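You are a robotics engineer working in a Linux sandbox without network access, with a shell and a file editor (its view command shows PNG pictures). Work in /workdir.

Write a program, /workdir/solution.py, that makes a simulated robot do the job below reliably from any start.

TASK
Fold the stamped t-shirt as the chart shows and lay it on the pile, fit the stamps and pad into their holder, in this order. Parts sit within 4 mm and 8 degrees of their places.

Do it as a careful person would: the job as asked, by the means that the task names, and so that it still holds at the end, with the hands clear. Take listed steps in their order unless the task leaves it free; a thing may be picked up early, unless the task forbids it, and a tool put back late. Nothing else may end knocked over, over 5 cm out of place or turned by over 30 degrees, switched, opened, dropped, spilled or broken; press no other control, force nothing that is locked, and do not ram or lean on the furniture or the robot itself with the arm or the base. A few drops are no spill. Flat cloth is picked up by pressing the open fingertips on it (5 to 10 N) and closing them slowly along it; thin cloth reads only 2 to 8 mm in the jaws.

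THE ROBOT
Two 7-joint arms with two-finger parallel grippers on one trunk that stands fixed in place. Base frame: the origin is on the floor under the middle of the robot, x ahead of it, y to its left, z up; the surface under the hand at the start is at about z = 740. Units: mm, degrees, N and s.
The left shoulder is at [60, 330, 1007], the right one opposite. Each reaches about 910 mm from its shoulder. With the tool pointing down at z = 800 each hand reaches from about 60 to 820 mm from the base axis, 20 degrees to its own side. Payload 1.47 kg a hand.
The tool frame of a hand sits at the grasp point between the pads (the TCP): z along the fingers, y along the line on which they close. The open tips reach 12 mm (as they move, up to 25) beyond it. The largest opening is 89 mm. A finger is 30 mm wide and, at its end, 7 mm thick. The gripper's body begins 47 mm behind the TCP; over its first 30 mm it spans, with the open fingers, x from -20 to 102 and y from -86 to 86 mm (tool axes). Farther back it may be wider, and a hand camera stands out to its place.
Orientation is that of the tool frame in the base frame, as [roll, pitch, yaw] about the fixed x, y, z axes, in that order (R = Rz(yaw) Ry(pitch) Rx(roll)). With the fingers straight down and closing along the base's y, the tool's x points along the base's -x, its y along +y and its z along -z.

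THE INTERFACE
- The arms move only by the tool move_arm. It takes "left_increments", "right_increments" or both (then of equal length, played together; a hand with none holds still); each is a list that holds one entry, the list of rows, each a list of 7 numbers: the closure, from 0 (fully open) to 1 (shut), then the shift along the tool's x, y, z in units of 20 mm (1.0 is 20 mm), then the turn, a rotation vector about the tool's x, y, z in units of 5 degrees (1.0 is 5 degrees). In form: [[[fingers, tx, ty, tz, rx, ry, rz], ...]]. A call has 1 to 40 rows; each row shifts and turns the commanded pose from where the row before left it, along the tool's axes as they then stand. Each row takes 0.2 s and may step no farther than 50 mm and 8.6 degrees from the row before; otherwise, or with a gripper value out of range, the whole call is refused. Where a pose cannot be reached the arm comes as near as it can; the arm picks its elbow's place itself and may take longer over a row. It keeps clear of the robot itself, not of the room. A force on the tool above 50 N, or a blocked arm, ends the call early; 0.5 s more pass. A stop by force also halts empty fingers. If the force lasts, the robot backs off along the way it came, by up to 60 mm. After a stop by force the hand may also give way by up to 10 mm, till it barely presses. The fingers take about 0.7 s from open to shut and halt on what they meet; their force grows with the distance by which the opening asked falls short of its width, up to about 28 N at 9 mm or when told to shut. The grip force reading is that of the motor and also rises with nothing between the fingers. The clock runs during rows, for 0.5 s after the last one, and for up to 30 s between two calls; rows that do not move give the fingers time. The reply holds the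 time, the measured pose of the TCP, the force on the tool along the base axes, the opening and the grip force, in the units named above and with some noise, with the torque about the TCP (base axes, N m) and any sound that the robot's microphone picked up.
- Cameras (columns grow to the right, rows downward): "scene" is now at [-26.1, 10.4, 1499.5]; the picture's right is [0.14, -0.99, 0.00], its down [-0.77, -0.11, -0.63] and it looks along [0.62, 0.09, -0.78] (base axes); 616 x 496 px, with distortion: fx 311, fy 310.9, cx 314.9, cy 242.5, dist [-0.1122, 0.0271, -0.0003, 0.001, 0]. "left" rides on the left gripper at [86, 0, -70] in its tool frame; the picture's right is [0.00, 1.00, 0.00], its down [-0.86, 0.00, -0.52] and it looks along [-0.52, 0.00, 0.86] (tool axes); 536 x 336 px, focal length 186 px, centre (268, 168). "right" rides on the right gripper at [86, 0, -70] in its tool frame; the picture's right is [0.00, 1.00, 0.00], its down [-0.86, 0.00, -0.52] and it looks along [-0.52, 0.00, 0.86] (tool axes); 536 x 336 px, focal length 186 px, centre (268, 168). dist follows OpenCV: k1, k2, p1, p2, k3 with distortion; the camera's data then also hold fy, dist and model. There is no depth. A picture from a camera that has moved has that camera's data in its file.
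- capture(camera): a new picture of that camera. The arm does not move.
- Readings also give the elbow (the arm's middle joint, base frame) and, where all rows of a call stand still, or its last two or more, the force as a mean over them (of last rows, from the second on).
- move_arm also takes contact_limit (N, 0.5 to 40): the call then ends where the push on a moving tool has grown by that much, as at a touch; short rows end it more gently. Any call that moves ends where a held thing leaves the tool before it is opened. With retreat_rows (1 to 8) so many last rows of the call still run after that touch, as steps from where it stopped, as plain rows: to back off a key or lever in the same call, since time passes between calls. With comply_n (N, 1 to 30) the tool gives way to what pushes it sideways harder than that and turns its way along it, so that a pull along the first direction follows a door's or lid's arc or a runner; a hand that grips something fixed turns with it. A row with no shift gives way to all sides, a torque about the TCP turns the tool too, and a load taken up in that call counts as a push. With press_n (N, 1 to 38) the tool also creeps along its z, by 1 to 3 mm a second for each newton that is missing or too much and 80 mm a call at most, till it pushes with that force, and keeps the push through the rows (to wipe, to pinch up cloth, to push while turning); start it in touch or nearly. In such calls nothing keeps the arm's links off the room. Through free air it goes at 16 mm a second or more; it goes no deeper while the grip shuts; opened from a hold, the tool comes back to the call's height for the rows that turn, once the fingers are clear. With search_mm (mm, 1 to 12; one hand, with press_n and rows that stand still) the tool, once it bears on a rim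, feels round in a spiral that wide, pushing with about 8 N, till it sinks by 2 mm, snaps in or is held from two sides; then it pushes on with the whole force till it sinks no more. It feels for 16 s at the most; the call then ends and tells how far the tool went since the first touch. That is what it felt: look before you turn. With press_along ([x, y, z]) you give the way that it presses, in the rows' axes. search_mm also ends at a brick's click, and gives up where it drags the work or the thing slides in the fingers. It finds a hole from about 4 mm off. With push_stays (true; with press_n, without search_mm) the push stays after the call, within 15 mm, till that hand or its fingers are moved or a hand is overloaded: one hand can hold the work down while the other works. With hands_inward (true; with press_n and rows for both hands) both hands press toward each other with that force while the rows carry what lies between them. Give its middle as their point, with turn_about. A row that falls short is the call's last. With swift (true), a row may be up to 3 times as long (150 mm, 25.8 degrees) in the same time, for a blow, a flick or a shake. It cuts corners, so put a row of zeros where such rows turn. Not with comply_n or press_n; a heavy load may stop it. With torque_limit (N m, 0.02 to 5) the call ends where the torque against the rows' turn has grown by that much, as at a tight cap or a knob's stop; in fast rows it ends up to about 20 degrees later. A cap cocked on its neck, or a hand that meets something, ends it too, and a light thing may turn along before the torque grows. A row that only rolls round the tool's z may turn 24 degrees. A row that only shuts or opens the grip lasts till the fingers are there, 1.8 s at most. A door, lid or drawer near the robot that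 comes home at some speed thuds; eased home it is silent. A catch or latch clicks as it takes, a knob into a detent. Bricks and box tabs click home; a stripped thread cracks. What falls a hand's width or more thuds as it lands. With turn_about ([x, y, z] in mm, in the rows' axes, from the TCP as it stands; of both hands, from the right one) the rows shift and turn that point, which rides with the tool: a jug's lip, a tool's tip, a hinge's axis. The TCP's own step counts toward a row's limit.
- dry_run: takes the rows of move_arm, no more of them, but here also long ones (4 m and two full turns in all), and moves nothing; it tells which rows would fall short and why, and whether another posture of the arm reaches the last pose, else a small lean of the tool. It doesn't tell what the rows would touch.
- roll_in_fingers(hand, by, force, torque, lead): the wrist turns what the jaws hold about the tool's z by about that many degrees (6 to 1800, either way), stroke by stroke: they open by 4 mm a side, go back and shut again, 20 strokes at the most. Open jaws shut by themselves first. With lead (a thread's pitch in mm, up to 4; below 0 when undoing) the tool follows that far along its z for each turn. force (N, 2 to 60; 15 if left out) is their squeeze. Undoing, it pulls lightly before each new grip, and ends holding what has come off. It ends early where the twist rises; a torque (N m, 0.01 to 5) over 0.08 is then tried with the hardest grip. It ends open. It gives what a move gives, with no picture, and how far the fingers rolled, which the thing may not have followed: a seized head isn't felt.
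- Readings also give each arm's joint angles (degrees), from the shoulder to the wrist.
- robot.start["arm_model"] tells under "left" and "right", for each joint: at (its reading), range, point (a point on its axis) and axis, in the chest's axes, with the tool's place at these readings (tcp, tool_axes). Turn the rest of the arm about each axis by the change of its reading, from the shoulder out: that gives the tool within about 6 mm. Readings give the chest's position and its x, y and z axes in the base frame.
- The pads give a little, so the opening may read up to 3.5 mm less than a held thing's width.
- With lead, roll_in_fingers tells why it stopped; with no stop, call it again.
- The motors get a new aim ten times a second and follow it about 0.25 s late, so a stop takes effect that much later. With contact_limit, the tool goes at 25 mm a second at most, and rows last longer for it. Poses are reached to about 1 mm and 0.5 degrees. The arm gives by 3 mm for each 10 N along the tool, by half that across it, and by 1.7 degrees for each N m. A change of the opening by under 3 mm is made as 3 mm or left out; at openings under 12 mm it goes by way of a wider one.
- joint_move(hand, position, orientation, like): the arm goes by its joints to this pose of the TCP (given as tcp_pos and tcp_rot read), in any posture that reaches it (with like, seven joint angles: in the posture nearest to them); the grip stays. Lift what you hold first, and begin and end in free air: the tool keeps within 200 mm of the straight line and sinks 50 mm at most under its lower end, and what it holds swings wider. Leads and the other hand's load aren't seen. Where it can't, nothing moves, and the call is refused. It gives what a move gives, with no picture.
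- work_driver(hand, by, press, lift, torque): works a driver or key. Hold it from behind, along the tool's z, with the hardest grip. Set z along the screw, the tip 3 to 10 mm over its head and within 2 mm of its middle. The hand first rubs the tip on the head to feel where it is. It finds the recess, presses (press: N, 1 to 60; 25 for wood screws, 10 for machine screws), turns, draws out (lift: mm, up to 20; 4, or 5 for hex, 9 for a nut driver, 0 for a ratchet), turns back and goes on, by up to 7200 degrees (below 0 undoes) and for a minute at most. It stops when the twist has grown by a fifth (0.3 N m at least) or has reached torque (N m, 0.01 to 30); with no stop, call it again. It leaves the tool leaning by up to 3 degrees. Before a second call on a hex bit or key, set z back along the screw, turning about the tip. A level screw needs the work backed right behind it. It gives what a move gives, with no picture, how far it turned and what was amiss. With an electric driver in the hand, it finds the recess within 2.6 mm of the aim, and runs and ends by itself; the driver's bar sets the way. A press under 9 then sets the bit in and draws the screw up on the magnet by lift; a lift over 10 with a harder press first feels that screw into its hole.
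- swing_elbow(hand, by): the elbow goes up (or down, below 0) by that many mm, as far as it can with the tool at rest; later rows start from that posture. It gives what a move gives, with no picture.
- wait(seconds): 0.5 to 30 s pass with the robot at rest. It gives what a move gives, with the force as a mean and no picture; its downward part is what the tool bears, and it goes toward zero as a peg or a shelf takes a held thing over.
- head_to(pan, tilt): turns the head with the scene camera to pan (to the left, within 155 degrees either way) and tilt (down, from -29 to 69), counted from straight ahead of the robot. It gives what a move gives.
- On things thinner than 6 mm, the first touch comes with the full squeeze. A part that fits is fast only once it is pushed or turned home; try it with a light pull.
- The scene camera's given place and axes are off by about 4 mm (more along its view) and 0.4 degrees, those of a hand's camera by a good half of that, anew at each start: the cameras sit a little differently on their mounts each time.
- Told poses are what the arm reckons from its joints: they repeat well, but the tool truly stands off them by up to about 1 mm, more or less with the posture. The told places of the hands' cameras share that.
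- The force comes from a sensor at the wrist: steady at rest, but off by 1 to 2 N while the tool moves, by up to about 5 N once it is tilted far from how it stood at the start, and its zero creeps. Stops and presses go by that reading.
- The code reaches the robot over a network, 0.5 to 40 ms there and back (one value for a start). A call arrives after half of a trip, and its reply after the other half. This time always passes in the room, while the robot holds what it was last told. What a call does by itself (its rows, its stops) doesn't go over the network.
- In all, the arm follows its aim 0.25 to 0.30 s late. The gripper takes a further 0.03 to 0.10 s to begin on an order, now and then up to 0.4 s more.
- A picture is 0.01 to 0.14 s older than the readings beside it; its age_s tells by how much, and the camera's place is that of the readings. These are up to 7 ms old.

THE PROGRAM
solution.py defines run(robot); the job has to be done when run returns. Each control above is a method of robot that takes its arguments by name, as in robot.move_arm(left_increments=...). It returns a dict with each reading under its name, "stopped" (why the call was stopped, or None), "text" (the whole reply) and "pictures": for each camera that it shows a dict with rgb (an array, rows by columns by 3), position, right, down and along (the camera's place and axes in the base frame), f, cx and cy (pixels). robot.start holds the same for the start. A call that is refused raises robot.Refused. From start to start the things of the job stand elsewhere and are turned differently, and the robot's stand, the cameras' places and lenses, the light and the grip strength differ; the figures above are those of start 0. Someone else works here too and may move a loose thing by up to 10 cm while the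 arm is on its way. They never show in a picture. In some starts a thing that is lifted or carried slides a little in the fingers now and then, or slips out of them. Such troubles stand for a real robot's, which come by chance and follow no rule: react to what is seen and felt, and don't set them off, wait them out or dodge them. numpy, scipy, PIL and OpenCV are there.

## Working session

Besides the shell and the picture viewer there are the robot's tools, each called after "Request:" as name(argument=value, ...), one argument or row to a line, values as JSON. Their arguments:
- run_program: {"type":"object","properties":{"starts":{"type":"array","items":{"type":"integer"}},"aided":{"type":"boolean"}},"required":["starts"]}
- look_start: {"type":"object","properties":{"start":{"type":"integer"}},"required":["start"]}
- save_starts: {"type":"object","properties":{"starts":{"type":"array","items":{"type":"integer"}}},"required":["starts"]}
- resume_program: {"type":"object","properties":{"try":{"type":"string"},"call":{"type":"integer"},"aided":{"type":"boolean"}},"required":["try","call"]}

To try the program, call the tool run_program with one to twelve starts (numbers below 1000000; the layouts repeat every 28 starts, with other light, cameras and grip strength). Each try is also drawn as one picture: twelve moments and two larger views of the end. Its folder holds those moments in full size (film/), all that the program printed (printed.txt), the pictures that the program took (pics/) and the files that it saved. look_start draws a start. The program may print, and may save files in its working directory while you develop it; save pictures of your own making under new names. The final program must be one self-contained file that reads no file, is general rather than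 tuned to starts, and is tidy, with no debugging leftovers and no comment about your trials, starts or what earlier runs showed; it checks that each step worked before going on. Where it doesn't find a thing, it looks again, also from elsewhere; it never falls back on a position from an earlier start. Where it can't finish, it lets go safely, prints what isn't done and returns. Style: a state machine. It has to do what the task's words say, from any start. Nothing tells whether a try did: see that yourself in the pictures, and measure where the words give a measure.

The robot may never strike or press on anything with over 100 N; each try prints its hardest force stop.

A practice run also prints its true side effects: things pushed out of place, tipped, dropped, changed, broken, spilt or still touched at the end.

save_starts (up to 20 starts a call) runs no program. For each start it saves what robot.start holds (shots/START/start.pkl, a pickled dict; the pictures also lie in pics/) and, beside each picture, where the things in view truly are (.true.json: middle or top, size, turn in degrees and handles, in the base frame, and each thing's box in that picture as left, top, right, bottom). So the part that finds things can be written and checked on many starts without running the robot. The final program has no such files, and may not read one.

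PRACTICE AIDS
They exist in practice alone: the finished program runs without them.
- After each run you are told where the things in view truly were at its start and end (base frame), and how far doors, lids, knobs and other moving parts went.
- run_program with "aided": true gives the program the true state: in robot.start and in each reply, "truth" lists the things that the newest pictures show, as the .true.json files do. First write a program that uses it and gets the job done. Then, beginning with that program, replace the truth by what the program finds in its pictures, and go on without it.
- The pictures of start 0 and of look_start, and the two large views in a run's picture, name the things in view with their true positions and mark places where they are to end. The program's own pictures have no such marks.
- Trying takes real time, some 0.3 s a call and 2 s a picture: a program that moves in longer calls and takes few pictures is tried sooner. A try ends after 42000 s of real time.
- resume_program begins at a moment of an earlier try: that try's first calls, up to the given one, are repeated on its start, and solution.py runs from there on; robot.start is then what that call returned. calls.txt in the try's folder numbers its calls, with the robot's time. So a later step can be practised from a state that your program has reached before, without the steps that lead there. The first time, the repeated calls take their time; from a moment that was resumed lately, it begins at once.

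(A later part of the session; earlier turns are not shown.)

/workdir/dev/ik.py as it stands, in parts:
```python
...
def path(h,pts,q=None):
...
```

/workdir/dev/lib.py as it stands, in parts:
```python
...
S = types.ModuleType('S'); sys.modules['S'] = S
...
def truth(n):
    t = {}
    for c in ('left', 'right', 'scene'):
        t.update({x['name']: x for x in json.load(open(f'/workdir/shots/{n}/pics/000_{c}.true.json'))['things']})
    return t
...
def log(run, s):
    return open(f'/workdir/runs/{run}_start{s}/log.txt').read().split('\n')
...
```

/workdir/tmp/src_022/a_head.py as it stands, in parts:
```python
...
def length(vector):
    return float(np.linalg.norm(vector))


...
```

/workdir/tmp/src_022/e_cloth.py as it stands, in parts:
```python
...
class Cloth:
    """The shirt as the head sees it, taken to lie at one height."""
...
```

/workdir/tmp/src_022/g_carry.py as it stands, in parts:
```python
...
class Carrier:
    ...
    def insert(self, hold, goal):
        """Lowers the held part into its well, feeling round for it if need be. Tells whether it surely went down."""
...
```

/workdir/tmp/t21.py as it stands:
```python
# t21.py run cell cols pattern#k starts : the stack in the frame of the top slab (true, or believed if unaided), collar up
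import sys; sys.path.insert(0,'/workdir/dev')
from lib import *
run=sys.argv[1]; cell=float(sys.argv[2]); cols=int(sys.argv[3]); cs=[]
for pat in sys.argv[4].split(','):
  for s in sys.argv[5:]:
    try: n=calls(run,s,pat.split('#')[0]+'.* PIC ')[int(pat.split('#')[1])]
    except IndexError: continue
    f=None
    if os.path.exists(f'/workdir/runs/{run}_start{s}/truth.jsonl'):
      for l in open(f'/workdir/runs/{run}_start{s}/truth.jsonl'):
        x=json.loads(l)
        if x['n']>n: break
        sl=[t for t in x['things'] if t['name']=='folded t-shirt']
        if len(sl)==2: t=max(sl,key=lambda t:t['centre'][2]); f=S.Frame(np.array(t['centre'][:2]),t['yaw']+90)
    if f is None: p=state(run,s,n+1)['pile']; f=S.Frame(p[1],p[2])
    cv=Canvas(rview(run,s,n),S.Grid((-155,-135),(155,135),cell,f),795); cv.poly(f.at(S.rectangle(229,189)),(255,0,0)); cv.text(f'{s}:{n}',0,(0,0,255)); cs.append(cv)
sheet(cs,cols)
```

```bash
cd /workdir && python3 - <<'E'
import sys; sys.path.insert(0,'/workdir/dev')
from lib import *
for d in sorted(glob.glob('/workdir/runs/0[12]*_start*/truth.jsonl')):
    run,s=re.findall(r'runs/(\d+)_start(\d+)',d)[0]
    if run not in ('013','014','017','022'): continue
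    L={int(l.split()[0]):l for l in log(run,s) if l[:1].isdigit()}
    last={}
    for l in open(d):
        r=json.loads(l)
        for t in r['things']:
            k=t['name']+(str(int(t['centre'][2]>760)) if 'folded' in t['name'] else ''); c=np.array(t['centre'][:2])
            if k in last and S.length(c-last[k][1])>12:
                fs={L[n].split()[1].split('<')[0] for n in range(last[k][0]+1,r['n']+1) if n in L}
                if fs<= {'travel','close_view','look_toward','sight','rest'}: print(run,s,k[:14],last[k][0],r['n'],last[k][1],c,fs)
            last[k]=(r['n'],c)
E
```

```text
013 59 long bar 112 112 [748. 845.] [803. 845.] set()
013 59 long bar 113 113 [748. 845.] [803. 845.] set()
013 59 long bar 114 114 [748. 845.] [803. 845.] set()
013 59 long bar 115 115 [748. 845.] [803. 845.] set()
013 59 long bar 116 116 [748. 845.] [803. 845.] set()
013 59 long bar 117 117 [748. 845.] [803. 845.] set()
013 59 long bar 117 118 [803. 845.] [748. 845.] {'sight'}
013 59 long bar 118 118 [748. 845.] [803. 845.] set()
013 59 long bar 119 119 [748. 845.] [803. 845.] set()
013 59 long bar 120 120 [748. 845.] [803. 845.] set()
013 59 long bar 120 127 [803. 845.] [748. 845.] {'travel', 'close_view', 'look_toward'}
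013 59 long bar 127 127 [748. 845.] [803. 845.] set()
013 59 long bar 127 128 [803. 845.] [748. 845.] {'close_view'}
013 59 long bar 128 128 [748. 845.] [803. 845.] set()
013 59 long bar 146 146 [748. 845.] [803. 845.] set()
013 59 long bar 146 147 [803. 845.] [748. 845.] {'close_view'}
013 59 long bar 147 147 [748. 845.] [803. 845.] set()
013 59 long bar 165 165 [748. 845.] [803. 845.] set()
013 59 long bar 165 166 [803. 845.] [748. 845.] {'close_view'}
013 59 long bar 166 166 [748. 845.] [803. 845.] set()
013 59 long bar 184 184 [748. 845.] [803. 845.] set()
013 59 long bar 184 185 [803. 845.] [748. 845.] {'close_view'}
013 59 long bar 185 185 [748. 845.] [803. 845.] set()
013 59 long bar 203 203 [748. 845.] [803. 845.] set()
013 59 long bar 203 204 [803. 845.] [748. 845.] {'close_view'}
013 59 long bar 204 204 [748. 845.] [803. 845.] set()
013 59 long bar 222 222 [748. 845.] [803. 845.] set()
013 59 long bar 222 223 [803. 845.] [748. 845.] {'close_view'}
013 59 long bar 223 223 [748. 845.] [803. 845.] set()
013 59 long bar 241 241 [748. 845.] [803. 845.] set()
013 59 long bar 241 242 [803. 845.] [748. 845.] {'close_view'}
013 59 long bar 242 242 [748. 845.] [803. 845.] set()
013 59 long bar 260 260 [748. 845.] [803. 845.] set()
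013 59 long bar 260 261 [803. 845.] [748. 845.] {'close_view'}
013 59 long bar 261 261 [748. 845.] [803. 845.] set()
013 59 long bar 313 313 [748. 845.] [803. 845.] set()
013 59 long bar 313 314 [803. 845.] [748. 845.] {'sight'}
013 59 long bar 314 314 [748. 845.] [803. 845.] set()
013 59 long bar 315 315 [748. 845.] [803. 845.] set()
013 59 long bar 316 316 [748. 845.] [803. 845.] set()
013 59 long bar 317 317 [748. 845.] [803. 845.] set()
013 59 long bar 318 318 [748. 845.] [803. 845.] set()
013 60 long bar 58 58 [648. 545.] [703. 545.] set()
013 60 long bar 59 59 [648. 545.] [703. 545.] set()
013 60 long bar 60 60 [648. 545.] [703. 545.] set()
013 60 long bar 61 61 [648. 545.] [703. 545.] set()
013 60 long bar 62 62 [648. 545.] [703. 545.] set()
013 60 long bar 63 63 [648. 545.] [703. 545.] set()
013 60 long bar 63 64 [703. 545.] [648. 545.] {'sight'}
013 60 long bar 64 64 [648. 545.] [703. 545.] set()
013 60 long bar 107 107 [648. 545.] [703. 545.] set()
013 60 long bar 107 108 [703. 545.] [648. 545.] {'close_view'}
013 60 long bar 108 108 [648. 545.] [703. 545.] set()
013 60 long bar 108 109 [703. 545.] [648. 545.] {'travel'}
013 60 long bar 109 109 [648. 545.] [703. 545.] set()
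013 60 long bar 109 110 [703. 545.] [648. 545.] {'close_view'}
013 60 long bar 110 110 [648. 545.] [703. 545.] set()
013 60 long bar 110 122 [703. 545.] [648. 545.] {'travel', 'close_view'}
013 60 long bar 122 122 [648. 545.] [703. 545.] set()
013 60 long bar 122 123 [703. 545.] [648. 545.] {'sight'}
013 60 long bar 123 123 [648. 545.] [703. 545.] set()
013 60 long bar 124 124 [648. 545.] [703. 545.] set()
013 60 long bar 125 125 [648. 545.] [703. 545.] set()
013 60 long bar 126 126 [648. 545.] [703. 545.] set()
013 60 long bar 127 127 [648. 545.] [703. 545.] set()
013 60 long bar 128 128 [648. 545.] [703. 545.] set()
013 60 long bar 129 129 [648. 545.] [703. 545.] set()
013 60 long bar 130 130 [648. 545.] [703. 545.] set()
013 60 long bar 130 133 [703. 545.] [648. 545.] {'travel', 'look_toward'}
013 60 long bar 133 133 [648. 545.] [703. 545.] set()
013 60 long bar 133 134 [703. 545.] [648. 545.] {'close_view'}
013 60 long bar 134 134 [648. 545.] [703. 545.] set()
013 60 long bar 134 135 [703. 545.] [648. 545.] {'travel'}
013 60 long bar 135 135 [648. 545.] [703. 545.] set()
013 60 long bar 135 136 [703. 545.] [648. 545.] {'close_view'}
013 60 long bar 136 136 [648. 545.] [703. 545.] set()
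013 60 long bar 136 148 [703. 545.] [648. 545.] {'travel', 'close_view'}
013 60 long bar 148 148 [648. 545.] [703. 545.] set()
013 60 long bar 148 149 [703. 545.] [648. 545.] {'sight'}
013 60 long bar 149 149 [648. 545.] [703. 545.] set()
013 60 long bar 150 150 [648. 545.] [703. 545.] set()
013 60 long bar 151 151 [648. 545.] [703. 545.] set()
013 60 long bar 152 152 [648. 545.] [703. 545.] set()
013 60 long bar 153 153 [648. 545.] [703. 545.] set()
013 63 folding chart 19 20 [ 887. -736.] [ 905. -728.] {'travel'}
013 63 folding chart 23 24 [ 905. -728.] [ 916. -722.] {'travel'}
013 63 folding chart 27 28 [ 916. -722.] [ 927. -717.] {'travel'}
013 63 long bar 54 54 [698. 445.] [753. 445.] set()
013 63 long bar 55 55 [698. 445.] [753. 445.] set()
013 63 long bar 56 56 [698. 445.] [753. 445.] set()
013 63 long bar 57 57 [698. 445.] [753. 445.] set()
013 63 long bar 58 58 [698. 445.] [753. 445.] set()
013 63 long bar 59 59 [698. 445.] [753. 445.] set()
013 63 long bar 59 60 [753. 445.] [698. 445.] {'sight'}
013 63 long bar 60 60 [698. 445.] [753. 445.] set()
013 63 long bar 67 67 [698. 445.] [753. 445.] set()
013 63 long bar 68 68 [698. 445.] [753. 445.] set()
013 63 long bar 69 69 [698. 445.] [753. 445.] set()
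013 63 long bar 70 70 [698. 445.] [753. 445.] set()
013 63 long bar 71 71 [698. 445.] [753. 445.] set()
013 63 long bar 72 72 [698. 445.] [753. 445.] set()
013 63 long bar 72 73 [753. 445.] [698. 445.] {'sight'}
013 63 long bar 73 73 [698. 445.] [753. 445.] set()
013 63 long bar 133 133 [698. 445.] [753. 445.] set()
013 63 long bar 133 134 [753. 445.] [698. 445.] {'close_view'}
013 63 long bar 134 134 [698. 445.] [753. 445.] set()
013 63 long bar 134 135 [753. 445.] [698. 445.] {'travel'}
013 63 long bar 135 135 [698. 445.] [753. 445.] set()
013 63 long bar 135 136 [753. 445.] [698. 445.] {'close_view'}
013 63 long bar 136 136 [698. 445.] [753. 445.] set()
013 63 long bar 136 137 [753. 445.] [698. 445.] {'travel'}
013 63 long bar 137 137 [698. 445.] [753. 445.] set()
013 63 long bar 137 138 [753. 445.] [698. 445.] {'close_view'}
013 63 long bar 138 138 [698. 445.] [753. 445.] set()
013 63 long bar 138 148 [753. 445.] [698. 445.] {'travel', 'close_view'}
013 63 long bar 148 148 [698. 445.] [753. 445.] set()
013 63 long bar 148 149 [753. 445.] [698. 445.] {'sight'}
013 63 long bar 149 149 [698. 445.] [753. 445.] set()
013 63 long bar 150 150 [698. 445.] [753. 445.] set()
013 63 long bar 151 151 [698. 445.] [753. 445.] set()
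013 63 long bar 152 152 [698. 445.] [753. 445.] set()
013 63 long bar 153 153 [698. 445.] [753. 445.] set()
013 63 long bar 189 189 [698. 445.] [753. 445.] set()
013 63 long bar 189 190 [753. 445.] [698. 445.] {'sight'}
013 63 long bar 190 190 [698. 445.] [753. 445.] set()
013 63 long bar 191 191 [698. 445.] [753. 445.] set()
013 63 long bar 192 192 [698. 445.] [753. 445.] set()
013 63 long bar 193 193 [698. 445.] [753. 445.] set()
013 63 long bar 194 194 [698. 445.] [753. 445.] set()
013 68 folding chart 14 20 [ 760. -145.] [766. -72.] {'travel', 'close_view'}
013 68 folding chart 129 155 [766. -73.] [779. -57.] {'travel', 'close_view'}
013 68 folding chart 158 160 [789. -54.] [777. -59.] {'travel'}
013 68 folding chart 194 195 [783. -63.] [808. -55.] {'travel'}
013 68 folding chart 209 210 [811. -55.] [831. -44.] {'travel'}
013 68 folding chart 211 212 [831. -44.] [843. -38.] {'travel'}
013 68 folding chart 213 216 [843. -38.] [846. -57.] {'travel', 'close_view'}
013 68 folding chart 217 218 [846. -57.] [ 818. -104.] {'travel'}
013 70 long bar 67 67 [703. 745.] [648. 745.] set()
013 70 long bar 68 68 [703. 745.] [648. 745.] set()
013 70 long bar 69 69 [703. 745.] [648. 745.] set()
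013 70 long bar 70 70 [703. 745.] [648. 745.] set()
013 80 long bar 32 32 [648. 545.] [703. 545.] set()
013 80 long bar 33 33 [648. 545.] [703. 545.] set()
013 80 long bar 34 34 [648. 545.] [703. 545.] set()
013 80 long bar 35 35 [648. 545.] [703. 545.] set()
013 80 long bar 36 36 [648. 545.] [703. 545.] set()
013 80 long bar 37 37 [648. 545.] [703. 545.] set()
013 80 long bar 37 38 [703. 545.] [648. 545.] {'sight'}
013 80 long bar 38 38 [648. 545.] [703. 545.] set()
013 80 long bar 63 63 [648. 545.] [703. 545.] set()
013 80 long bar 63 64 [703. 545.] [648. 545.] {'close_view'}
013 80 long bar 64 64 [648. 545.] [703. 545.] set()
013 80 long bar 64 69 [703. 545.] [648. 545.] {'travel', 'close_view'}
013 80 long bar 83 83 [648. 545.] [703. 545.] set()
013 80 long bar 84 84 [648. 545.] [703. 545.] set()
013 80 long bar 85 85 [648. 545.] [703. 545.] set()
013 80 long bar 86 86 [648. 545.] [703. 545.] set()
013 80 long bar 87 87 [648. 545.] [703. 545.] set()
013 80 long bar 88 88 [648. 545.] [703. 545.] set()
013 80 long bar 88 89 [703. 545.] [648. 545.] {'sight'}
013 80 long bar 89 89 [648. 545.] [703. 545.] set()
013 80 long bar 90 90 [648. 545.] [703. 545.] set()
013 80 long bar 91 91 [648. 545.] [703. 545.] set()
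013 80 long bar 91 99 [703. 545.] [648. 545.] {'travel', 'close_view', 'look_toward'}
013 80 long bar 99 99 [648. 545.] [703. 545.] set()
013 80 long bar 99 100 [703. 545.] [648. 545.] {'close_view'}
013 80 long bar 100 100 [648. 545.] [703. 545.] set()
013 80 long bar 100 101 [703. 545.] [648. 545.] {'travel'}
013 80 long bar 117 117 [648. 545.] [703. 545.] set()
013 80 long bar 118 118 [648. 545.] [703. 545.] set()
013 80 long bar 119 119 [648. 545.] [703. 545.] set()
013 80 long bar 120 120 [648. 545.] [703. 545.] set()
013 80 long bar 121 121 [648. 545.] [703. 545.] set()
013 80 long bar 122 122 [648. 545.] [703. 545.] set()
013 80 long bar 122 123 [703. 545.] [648. 545.] {'sight'}
013 80 long bar 123 123 [648. 545.] [703. 545.] set()
013 80 long bar 124 124 [648. 545.] [703. 545.] set()
013 80 long bar 125 125 [648. 545.] [703. 545.] set()
013 80 long bar 125 133 [703. 545.] [648. 545.] {'travel', 'close_view', 'look_toward'}
013 80 long bar 133 133 [648. 545.] [703. 545.] set()
013 80 long bar 133 134 [703. 545.] [648. 545.] {'close_view'}
013 80 long bar 134 134 [648. 545.] [703. 545.] set()
013 80 long bar 134 135 [703. 545.] [648. 545.] {'travel'}
013 80 long bar 135 135 [648. 545.] [703. 545.] set()
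013 80 long bar 135 136 [703. 545.] [648. 545.] {'close_view'}
013 80 long bar 136 136 [648. 545.] [703. 545.] set()
013 80 long bar 136 137 [703. 545.] [648. 545.] {'travel'}
013 80 long bar 137 137 [648. 545.] [703. 545.] set()
013 80 long bar 137 138 [703. 545.] [648. 545.] {'close_view'}
013 80 long bar 138 138 [648. 545.] [703. 545.] set()
013 80 long bar 138 139 [703. 545.] [648. 545.] {'travel'}
013 80 long bar 149 149 [648. 545.] [703. 545.] set()
013 80 long bar 150 150 [648. 545.] [703. 545.] set()
013 80 long bar 151 151 [648. 545.] [703. 545.] set()
013 80 long bar 152 152 [648. 545.] [703. 545.] set()
013 80 long bar 153 153 [648. 545.] [703. 545.] set()
013 80 long bar 154 154 [648. 545.] [703. 545.] set()
013 80 long bar 154 155 [703. 545.] [648. 545.] {'sight'}
013 80 long bar 155 155 [648. 545.] [703. 545.] set()
013 80 long bar 156 156 [648. 545.] [703. 545.] set()
013 80 long bar 157 157 [648. 545.] [703. 545.] set()
013 80 long bar 157 165 [703. 545.] [648. 545.] {'travel', 'close_view', 'look_toward'}
013 80 long bar 165 165 [648. 545.] [703. 545.] set()
013 80 long bar 165 166 [703. 545.] [648. 545.] {'close_view'}
013 80 long bar 166 166 [648. 545.] [703. 545.] set()
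013 80 long bar 166 167 [703. 545.] [648. 545.] {'travel'}
013 80 long bar 169 169 [648. 545.] [703. 545.] set()
013 80 long bar 169 170 [703. 545.] [648. 545.] {'close_view'}
013 80 long bar 170 170 [648. 545.] [703. 545.] set()
013 80 long bar 170 173 [703. 545.] [648. 545.] {'travel', 'close_view'}
013 80 long bar 173 173 [648. 545.] [703. 545.] set()
013 80 long bar 173 174 [703. 545.] [648. 545.] {'close_view'}
013 80 long bar 174 174 [648. 545.] [703. 545.] set()
013 80 long bar 175 175 [648. 545.] [703. 545.] set()
013 80 long bar 176 176 [648. 545.] [703. 545.] set()
013 80 long bar 176 184 [703. 545.] [648. 545.] {'travel', 'close_view', 'look_toward'}
013 80 long bar 184 184 [648. 545.] [703. 545.] set()
013 80 long bar 184 185 [703. 545.] [648. 545.] {'close_view'}
013 80 long bar 185 185 [648. 545.] [703. 545.] set()
013 80 long bar 185 186 [703. 545.] [648. 545.] {'travel'}
013 80 long bar 188 188 [648. 545.] [703. 545.] set()
013 80 long bar 188 189 [703. 545.] [648. 545.] {'close_view'}
013 80 long bar 189 189 [648. 545.] [703. 545.] set()
013 80 long bar 189 192 [703. 545.] [648. 545.] {'travel', 'close_view'}
013 80 long bar 192 192 [648. 545.] [703. 545.] set()
013 80 long bar 192 193 [703. 545.] [648. 545.] {'close_view'}
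013 80 long bar 193 193 [648. 545.] [703. 545.] set()
013 80 long bar 194 194 [648. 545.] [703. 545.] set()
013 80 long bar 195 195 [648. 545.] [703. 545.] set()
013 80 long bar 195 203 [703. 545.] [648. 545.] {'travel', 'close_view', 'look_toward'}
013 80 long bar 203 203 [648. 545.] [703. 545.] set()
013 80 long bar 203 204 [703. 545.] [648. 545.] {'close_view'}
013 80 long bar 204 204 [648. 545.] [703. 545.] set()
013 80 long bar 204 205 [703. 545.] [648. 545.] {'travel'}
013 80 long bar 207 207 [648. 545.] [703. 545.] set()
013 80 long bar 207 208 [703. 545.] [648. 545.] {'close_view'}
013 80 long bar 208 208 [648. 545.] [703. 545.] set()
013 80 long bar 208 211 [703. 545.] [648. 545.] {'travel', 'close_view'}
013 80 long bar 211 211 [648. 545.] [703. 545.] set()
013 80 long bar 211 212 [703. 545.] [648. 545.] {'close_view'}
013 80 long bar 212 212 [648. 545.] [703. 545.] set()
013 80 long bar 213 213 [648. 545.] [703. 545.] set()
013 80 long bar 214 214 [648. 545.] [703. 545.] set()
013 80 long bar 214 222 [703. 545.] [648. 545.] {'travel', 'close_view', 'look_toward'}
013 80 long bar 222 222 [648. 545.] [703. 545.] set()
013 80 long bar 222 223 [703. 545.] [648. 545.] {'close_view'}
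013 80 long bar 223 223 [648. 545.] [703. 545.] set()
013 80 long bar 223 224 [703. 545.] [648. 545.] {'travel'}
013 80 long bar 226 226 [648. 545.] [703. 545.] set()
013 80 long bar 226 227 [703. 545.] [648. 545.] {'close_view'}
013 80 long bar 227 227 [648. 545.] [703. 545.] set()
013 80 long bar 227 230 [703. 545.] [648. 545.] {'travel', 'close_view'}
013 80 long bar 230 230 [648. 545.] [703. 545.] set()
013 80 long bar 230 231 [703. 545.] [648. 545.] {'close_view'}
013 80 long bar 231 231 [648. 545.] [703. 545.] set()
013 80 long bar 232 232 [648. 545.] [703. 545.] set()
013 80 long bar 233 233 [648. 545.] [703. 545.] set()
013 80 long bar 233 241 [703. 545.] [648. 545.] {'travel', 'close_view', 'look_toward'}
013 80 long bar 241 241 [648. 545.] [703. 545.] set()
013 80 long bar 241 242 [703. 545.] [648. 545.] {'close_view'}
013 80 long bar 242 242 [648. 545.] [703. 545.] set()
< truncated lines 262-1176 >
...22 396 long bar 81 81 [703. 545.] [648. 545.] set()
022 396 long bar 82 82 [703. 545.] [648. 545.] set()
022 396 long bar 83 83 [703. 545.] [648. 545.] set()
022 396 long bar 84 84 [703. 545.] [648. 545.] set()
022 396 long bar 84 85 [648. 545.] [703. 545.] {'sight'}
022 396 long bar 85 85 [703. 545.] [648. 545.] set()
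022 396 long bar 91 91 [648. 545.] [703. 545.] set()
022 396 long bar 92 92 [648. 545.] [703. 545.] set()
022 396 long bar 93 93 [648. 545.] [703. 545.] set()
022 396 long bar 94 94 [648. 545.] [703. 545.] set()
022 396 long bar 95 95 [648. 545.] [703. 545.] set()
022 396 long bar 96 96 [648. 545.] [703. 545.] set()
022 396 long bar 97 97 [648. 545.] [703. 545.] set()
022 396 long bar 97 98 [703. 545.] [648. 545.] {'sight'}
022 396 long bar 98 98 [648. 545.] [703. 545.] set()
022 396 long bar 105 105 [703. 545.] [648. 545.] set()
022 396 long bar 106 106 [703. 545.] [648. 545.] set()
022 396 long bar 107 107 [703. 545.] [648. 545.] set()
022 396 long bar 108 108 [703. 545.] [648. 545.] set()
022 396 long bar 109 109 [703. 545.] [648. 545.] set()
022 396 long bar 110 110 [703. 545.] [648. 545.] set()
022 396 long bar 110 111 [648. 545.] [703. 545.] {'sight'}
022 396 long bar 111 111 [703. 545.] [648. 545.] set()
022 396 long bar 130 130 [703. 545.] [648. 545.] set()
022 396 long bar 131 131 [703. 545.] [648. 545.] set()
022 396 long bar 148 148 [703. 545.] [648. 545.] set()
022 396 long bar 149 149 [703. 545.] [648. 545.] set()
022 396 long bar 164 164 [648. 545.] [703. 545.] set()
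022 396 long bar 165 165 [648. 545.] [703. 545.] set()
022 396 long bar 252 252 [648. 545.] [703. 545.] set()
022 396 long bar 253 253 [648. 545.] [703. 545.] set()
022 396 long bar 254 254 [648. 545.] [703. 545.] set()
022 396 long bar 265 265 [648. 545.] [703. 545.] set()
022 396 long bar 265 266 [703. 545.] [648. 545.] {'sight'}
022 396 long bar 266 266 [648. 545.] [703. 545.] set()
022 396 long bar 267 267 [648. 545.] [703. 545.] set()
022 396 long bar 268 268 [648. 545.] [703. 545.] set()
022 396 long bar 269 269 [648. 545.] [703. 545.] set()
022 396 long bar 298 298 [648. 545.] [703. 545.] set()
022 396 long bar 298 299 [703. 545.] [648. 545.] {'sight'}
022 396 long bar 299 299 [648. 545.] [703. 545.] set()
022 396 long bar 300 300 [648. 545.] [703. 545.] set()
022 396 long bar 301 301 [648. 545.] [703. 545.] set()
022 396 long bar 302 302 [648. 545.] [703. 545.] set()
022 396 long bar 355 355 [648. 545.] [703. 545.] set()
022 396 long bar 355 356 [703. 545.] [648. 545.] {'sight'}
022 396 long bar 356 356 [648. 545.] [703. 545.] set()
022 396 long bar 357 357 [648. 545.] [703. 545.] set()
022 396 long bar 358 358 [648. 545.] [703. 545.] set()
022 396 long bar 359 359 [648. 545.] [703. 545.] set()
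022 396 long bar 372 372 [648. 545.] [703. 545.] set()
022 396 long bar 372 373 [703. 545.] [648. 545.] {'sight'}
022 396 long bar 373 373 [648. 545.] [703. 545.] set()
022 396 long bar 374 374 [648. 545.] [703. 545.] set()
022 396 long bar 375 375 [648. 545.] [703. 545.] set()
022 396 long bar 376 376 [648. 545.] [703. 545.] set()
022 396 long bar 377 377 [648. 545.] [703. 545.] set()
022 396 long bar 378 378 [648. 545.] [703. 545.] set()
022 396 long bar 379 379 [648. 545.] [703. 545.] set()
022 396 long bar 380 380 [648. 545.] [703. 545.] set()
022 396 long bar 381 381 [648. 545.] [703. 545.] set()
022 396 long bar 382 382 [648. 545.] [703. 545.] set()
022 396 long bar 382 383 [703. 545.] [648. 545.] {'sight'}
022 396 long bar 383 383 [648. 545.] [703. 545.] set()
022 396 long bar 388 388 [703. 545.] [648. 545.] set()
022 396 long bar 388 389 [648. 545.] [703. 545.] {'sight'}
022 396 long bar 389 389 [703. 545.] [648. 545.] set()
022 396 long bar 390 390 [703. 545.] [648. 545.] set()
022 396 long bar 391 391 [703. 545.] [648. 545.] set()
022 396 long bar 392 392 [703. 545.] [648. 545.] set()
022 396 long bar 411 411 [648. 545.] [703. 545.] set()
022 396 long bar 412 412 [648. 545.] [703. 545.] set()
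022 396 long bar 413 413 [648. 545.] [703. 545.] set()
022 402 long bar 73 73 [648. 845.] [703. 845.] set()
022 402 long bar 74 74 [648. 845.] [703. 845.] set()
022 402 long bar 75 75 [648. 845.] [703. 845.] set()
022 402 long bar 76 76 [648. 845.] [703. 845.] set()
022 402 long bar 77 77 [648. 845.] [703. 845.] set()
022 402 long bar 304 304 [648. 845.] [703. 845.] set()
022 402 long bar 304 305 [703. 845.] [648. 845.] {'sight'}
022 402 long bar 305 305 [648. 845.] [703. 845.] set()
022 402 long bar 306 306 [648. 845.] [703. 845.] set()
022 402 long bar 307 307 [648. 845.] [703. 845.] set()
022 402 long bar 308 308 [648. 845.] [703. 845.] set()
022 405 long bar 38 38 [698. 795.] [753. 795.] set()
022 405 long bar 39 39 [698. 795.] [753. 795.] set()
022 405 long bar 40 40 [698. 795.] [753. 795.] set()
022 405 long bar 41 41 [698. 795.] [753. 795.] set()
022 405 long bar 42 42 [698. 795.] [753. 795.] set()
022 405 long bar 43 43 [698. 795.] [753. 795.] set()
022 405 long bar 43 44 [753. 795.] [698. 795.] {'sight'}
022 405 long bar 44 44 [698. 795.] [753. 795.] set()
022 405 long bar 196 196 [698. 795.] [753. 795.] set()
022 405 long bar 196 197 [753. 795.] [698. 795.] {'sight'}
022 405 long bar 197 197 [698. 795.] [753. 795.] set()
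022 405 long bar 198 198 [698. 795.] [753. 795.] set()
022 405 long bar 199 199 [698. 795.] [753. 795.] set()
022 405 long bar 200 200 [698. 795.] [753. 795.] set()
022 409 long bar 97 97 [698. 795.] [753. 795.] set()
022 409 long bar 98 98 [698. 795.] [753. 795.] set()
022 409 long bar 99 99 [698. 795.] [753. 795.] set()
022 409 long bar 100 100 [698. 795.] [753. 795.] set()
022 409 long bar 101 101 [698. 795.] [753. 795.] set()
022 409 long bar 102 102 [698. 795.] [753. 795.] set()
022 409 long bar 103 103 [698. 795.] [753. 795.] set()
022 409 long bar 103 104 [753. 795.] [698. 795.] {'sight'}
022 409 long bar 104 104 [698. 795.] [753. 795.] set()
022 409 long bar 321 321 [698. 795.] [753. 795.] set()
022 409 long bar 321 322 [753. 795.] [698. 795.] {'sight'}
022 409 long bar 322 322 [698. 795.] [753. 795.] set()
022 409 long bar 323 323 [698. 795.] [753. 795.] set()
022 409 long bar 324 324 [698. 795.] [753. 795.] set()
022 409 long bar 325 325 [698. 795.] [753. 795.] set()
022 416 long bar 32 32 [648. 545.] [703. 545.] set()
022 416 long bar 33 33 [648. 545.] [703. 545.] set()
022 416 long bar 34 34 [648. 545.] [703. 545.] set()
022 416 long bar 35 35 [648. 545.] [703. 545.] set()
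022 416 long bar 36 36 [648. 545.] [703. 545.] set()
022 416 long bar 37 37 [648. 545.] [703. 545.] set()
022 416 long bar 38 38 [648. 545.] [703. 545.] set()
022 416 long bar 38 39 [703. 545.] [648. 545.] {'sight'}
022 416 long bar 39 39 [648. 545.] [703. 545.] set()
022 416 long bar 65 65 [648. 545.] [703. 545.] set()
022 416 long bar 66 66 [648. 545.] [703. 545.] set()
022 416 long bar 67 67 [648. 545.] [703. 545.] set()
022 416 long bar 68 68 [648. 545.] [703. 545.] set()
022 416 long bar 69 69 [648. 545.] [703. 545.] set()
022 416 long bar 70 70 [648. 545.] [703. 545.] set()
022 416 long bar 70 71 [703. 545.] [648. 545.] {'sight'}
022 416 long bar 71 71 [648. 545.] [703. 545.] set()
022 416 long bar 77 77 [648. 545.] [703. 545.] set()
022 416 long bar 78 78 [648. 545.] [703. 545.] set()
022 416 long bar 79 79 [648. 545.] [703. 545.] set()
022 416 long bar 80 80 [648. 545.] [703. 545.] set()
022 416 long bar 81 81 [648. 545.] [703. 545.] set()
022 416 long bar 82 82 [648. 545.] [703. 545.] set()
022 416 long bar 90 90 [648. 545.] [703. 545.] set()
022 416 long bar 91 91 [648. 545.] [703. 545.] set()
022 416 long bar 92 92 [648. 545.] [703. 545.] set()
022 416 long bar 93 93 [648. 545.] [703. 545.] set()
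022 416 long bar 94 94 [648. 545.] [703. 545.] set()
022 416 long bar 94 95 [703. 545.] [648. 545.] {'travel'}
022 416 long bar 95 95 [648. 545.] [703. 545.] set()
022 416 long bar 95 96 [703. 545.] [648. 545.] {'close_view'}
022 416 long bar 96 96 [648. 545.] [703. 545.] set()
022 416 long bar 96 97 [703. 545.] [648. 545.] {'travel'}
022 416 long bar 97 97 [648. 545.] [703. 545.] set()
022 416 long bar 97 98 [703. 545.] [648. 545.] {'close_view'}
022 416 long bar 98 98 [648. 545.] [703. 545.] set()
022 416 long bar 98 103 [703. 545.] [648. 545.] {'travel', 'rest', 'look_toward'}
022 416 long bar 103 103 [648. 545.] [703. 545.] set()
022 416 long bar 103 104 [703. 545.] [648. 545.] {'close_view'}
022 416 long bar 104 104 [648. 545.] [703. 545.] set()
022 416 long bar 104 105 [703. 545.] [648. 545.] {'travel'}
022 416 long bar 105 105 [648. 545.] [703. 545.] set()
022 416 long bar 105 106 [703. 545.] [648. 545.] {'close_view'}
022 416 long bar 106 106 [648. 545.] [703. 545.] set()
022 416 long bar 106 107 [703. 545.] [648. 545.] {'travel'}
022 416 long bar 107 107 [648. 545.] [703. 545.] set()
022 416 long bar 107 108 [703. 545.] [648. 545.] {'close_view'}
022 416 long bar 108 108 [648. 545.] [703. 545.] set()
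022 416 long bar 108 143 [703. 545.] [648. 545.] {'travel', 'close_view'}
022 416 long bar 143 143 [648. 545.] [703. 545.] set()
022 416 long bar 143 144 [703. 545.] [648. 545.] {'close_view'}
022 416 long bar 144 144 [648. 545.] [703. 545.] set()
022 416 long bar 144 145 [703. 545.] [648. 545.] {'travel'}
022 416 long bar 145 145 [648. 545.] [703. 545.] set()
022 416 long bar 145 146 [703. 545.] [648. 545.] {'close_view'}
022 416 long bar 146 146 [648. 545.] [703. 545.] set()
022 416 long bar 146 147 [703. 545.] [648. 545.] {'travel'}
022 416 long bar 147 147 [648. 545.] [703. 545.] set()
022 416 long bar 147 148 [703. 545.] [648. 545.] {'close_view'}
022 416 long bar 148 148 [648. 545.] [703. 545.] set()
022 416 long bar 148 149 [703. 545.] [648. 545.] {'travel'}
022 416 long bar 149 149 [648. 545.] [703. 545.] set()
022 416 long bar 149 150 [703. 545.] [648. 545.] {'close_view'}
022 416 long bar 150 150 [648. 545.] [703. 545.] set()
022 416 long bar 150 151 [703. 545.] [648. 545.] {'travel'}
022 416 long bar 151 151 [648. 545.] [703. 545.] set()
022 416 long bar 151 152 [703. 545.] [648. 545.] {'close_view'}
022 416 long bar 152 152 [648. 545.] [703. 545.] set()
022 416 long bar 152 153 [703. 545.] [648. 545.] {'travel'}
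022 416 long bar 153 153 [648. 545.] [703. 545.] set()
022 416 long bar 153 154 [703. 545.] [648. 545.] {'close_view'}
022 416 long bar 154 154 [648. 545.] [703. 545.] set()
022 416 long bar 155 155 [703. 545.] [648. 545.] set()
022 416 long bar 155 156 [648. 545.] [703. 545.] {'close_view'}
022 416 long bar 156 156 [703. 545.] [648. 545.] set()
022 416 long bar 163 163 [703. 545.] [648. 545.] set()
022 416 long bar 164 164 [703. 545.] [648. 545.] set()
022 416 long bar 165 165 [703. 545.] [648. 545.] set()
022 416 long bar 166 166 [703. 545.] [648. 545.] set()
022 416 long bar 167 167 [703. 545.] [648. 545.] set()
022 416 long bar 168 168 [703. 545.] [648. 545.] set()
022 416 long bar 168 169 [648. 545.] [703. 545.] {'sight'}
022 416 long bar 169 169 [703. 545.] [648. 545.] set()
022 416 long bar 173 173 [648. 545.] [703. 545.] set()
022 416 long bar 173 174 [703. 545.] [648. 545.] {'close_view'}
022 416 long bar 174 174 [648. 545.] [703. 545.] set()
022 416 long bar 174 175 [703. 545.] [648. 545.] {'travel'}
022 416 long bar 175 175 [648. 545.] [703. 545.] set()
022 416 long bar 175 176 [703. 545.] [648. 545.] {'close_view'}
022 416 long bar 176 176 [648. 545.] [703. 545.] set()
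022 416 long bar 194 194 [703. 545.] [648. 545.] set()
022 416 long bar 195 195 [703. 545.] [648. 545.] set()
022 416 long bar 211 211 [648. 545.] [703. 545.] set()
022 416 long bar 288 288 [648. 545.] [703. 545.] set()
022 416 long bar 288 289 [703. 545.] [648. 545.] {'sight'}
022 416 long bar 289 289 [648. 545.] [703. 545.] set()
022 416 long bar 290 290 [648. 545.] [703. 545.] set()
022 416 long bar 291 291 [648. 545.] [703. 545.] set()
022 416 long bar 292 292 [648. 545.] [703. 545.] set()
022 416 long bar 320 320 [648. 545.] [703. 545.] set()
022 416 long bar 320 321 [703. 545.] [648. 545.] {'sight'}
022 416 long bar 321 321 [648. 545.] [703. 545.] set()
022 416 long bar 322 322 [648. 545.] [703. 545.] set()
022 416 long bar 323 323 [648. 545.] [703. 545.] set()
022 416 long bar 324 324 [648. 545.] [703. 545.] set()
022 416 long bar 346 346 [648. 545.] [703. 545.] set()
022 416 long bar 347 347 [648. 545.] [703. 545.] set()
022 416 long bar 348 348 [648. 545.] [703. 545.] set()
022 416 long bar 367 367 [703. 545.] [648. 545.] set()
022 416 long bar 367 368 [648. 545.] [703. 545.] {'sight'}
022 416 long bar 368 368 [703. 545.] [648. 545.] set()
022 416 long bar 369 369 [703. 545.] [648. 545.] set()
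022 416 long bar 370 370 [703. 545.] [648. 545.] set()
022 416 long bar 371 371 [703. 545.] [648. 545.] set()
022 416 long bar 384 384 [648. 545.] [703. 545.] set()
022 416 long bar 384 385 [703. 545.] [648. 545.] {'sight'}
022 416 long bar 385 385 [648. 545.] [703. 545.] set()
022 416 long bar 386 386 [648. 545.] [703. 545.] set()
022 416 long bar 387 387 [648. 545.] [703. 545.] set()
022 416 long bar 388 388 [648. 545.] [703. 545.] set()
022 417 long bar 40 40 [703. 745.] [648. 745.] set()
022 417 long bar 41 41 [703. 745.] [648. 745.] set()
022 417 long bar 42 42 [703. 745.] [648. 745.] set()
022 417 long bar 43 43 [703. 745.] [648. 745.] set()
022 417 long bar 120 120 [703. 745.] [648. 745.] set()
022 417 long bar 121 121 [703. 745.] [648. 745.] set()
022 417 long bar 122 122 [703. 745.] [648. 745.] set()
022 417 long bar 123 123 [703. 745.] [648. 745.] set()
022 417 long bar 124 124 [703. 745.] [648. 745.] set()
022 417 long bar 125 125 [703. 745.] [648. 745.] set()
022 417 long bar 125 126 [648. 745.] [703. 745.] {'sight'}
022 417 long bar 126 126 [703. 745.] [648. 745.] set()
022 417 long bar 269 269 [648. 745.] [703. 745.] set()
022 417 long bar 269 270 [703. 745.] [648. 745.] {'sight'}
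022 417 long bar 270 270 [648. 745.] [703. 745.] set()
022 417 long bar 271 271 [703. 745.] [648. 745.] set()
022 417 long bar 272 272 [703. 745.] [648. 745.] set()
022 417 long bar 273 273 [703. 745.] [648. 745.] set()
022 417 long bar 274 274 [703. 745.] [648. 745.] set()
022 417 long bar 275 275 [703. 745.] [648. 745.] set()
022 417 long bar 276 276 [703. 745.] [648. 745.] set()
022 417 long bar 277 277 [703. 745.] [648. 745.] set()
022 417 long bar 277 278 [648. 745.] [703. 745.] {'travel'}
022 417 long bar 278 278 [703. 745.] [648. 745.] set()
022 417 long bar 278 279 [648. 745.] [703. 745.] {'close_view'}
022 417 long bar 279 279 [703. 745.] [648. 745.] set()
022 417 long bar 280 280 [648. 745.] [703. 745.] set()
022 417 long bar 280 281 [703. 745.] [648. 745.] {'close_view'}
022 417 long bar 281 281 [648. 745.] [703. 745.] set()
022 417 long bar 281 282 [703. 745.] [648. 745.] {'travel'}
022 417 long bar 282 282 [648. 745.] [703. 745.] set()
022 417 long bar 282 283 [703. 745.] [648. 745.] {'sight'}
022 417 long bar 283 283 [648. 745.] [703. 745.] set()
022 417 long bar 284 284 [703. 745.] [648. 745.] set()
022 417 long bar 285 285 [703. 745.] [648. 745.] set()
022 417 long bar 286 286 [703. 745.] [648. 745.] set()
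```

```bash
cd /workdir
python3 - <<'E' | head -20
import sys; sys.path.insert(0,'/workdir/dev')
from lib import *
for d in sorted(glob.glob('/workdir/runs/0[12]*_start*/truth.jsonl')):
    run,s=re.findall(r'runs/(\d+)_start(\d+)',d)[0]
    if run not in ('013','014','017','022'): continue
    L={int(l.split()[0]):l for l in log(run,s) if l[:1].isdigit()}
    last={}
    for l in open(d):
        r=json.loads(l)
        for t in r['things']:
            if 'bar' in t['name'] or (run=='013' and 'chart' in t['name']): continue
            k=t['name']+(str(int(t['centre'][2]>760)) if 'folded' in t['name'] else ''); c=np.array(t['centre'][:2])
            if k in last and S.length(c-last[k][1])>12:
                fs={L[n].split()[1].split('<')[0] for n in range(last[k][0]+1,r['n']+1) if n in L}
                if fs<= {'travel','close_view','look_toward','sight','rest'}: print(run,s,k[:14],last[k][0],r['n'],last[k][1],c,fs)
            last[k]=(r['n'],c)
E
```

```text
017 391 oblong fabric  252 253 [436. 327.] [435. 358.] {'travel'}
```

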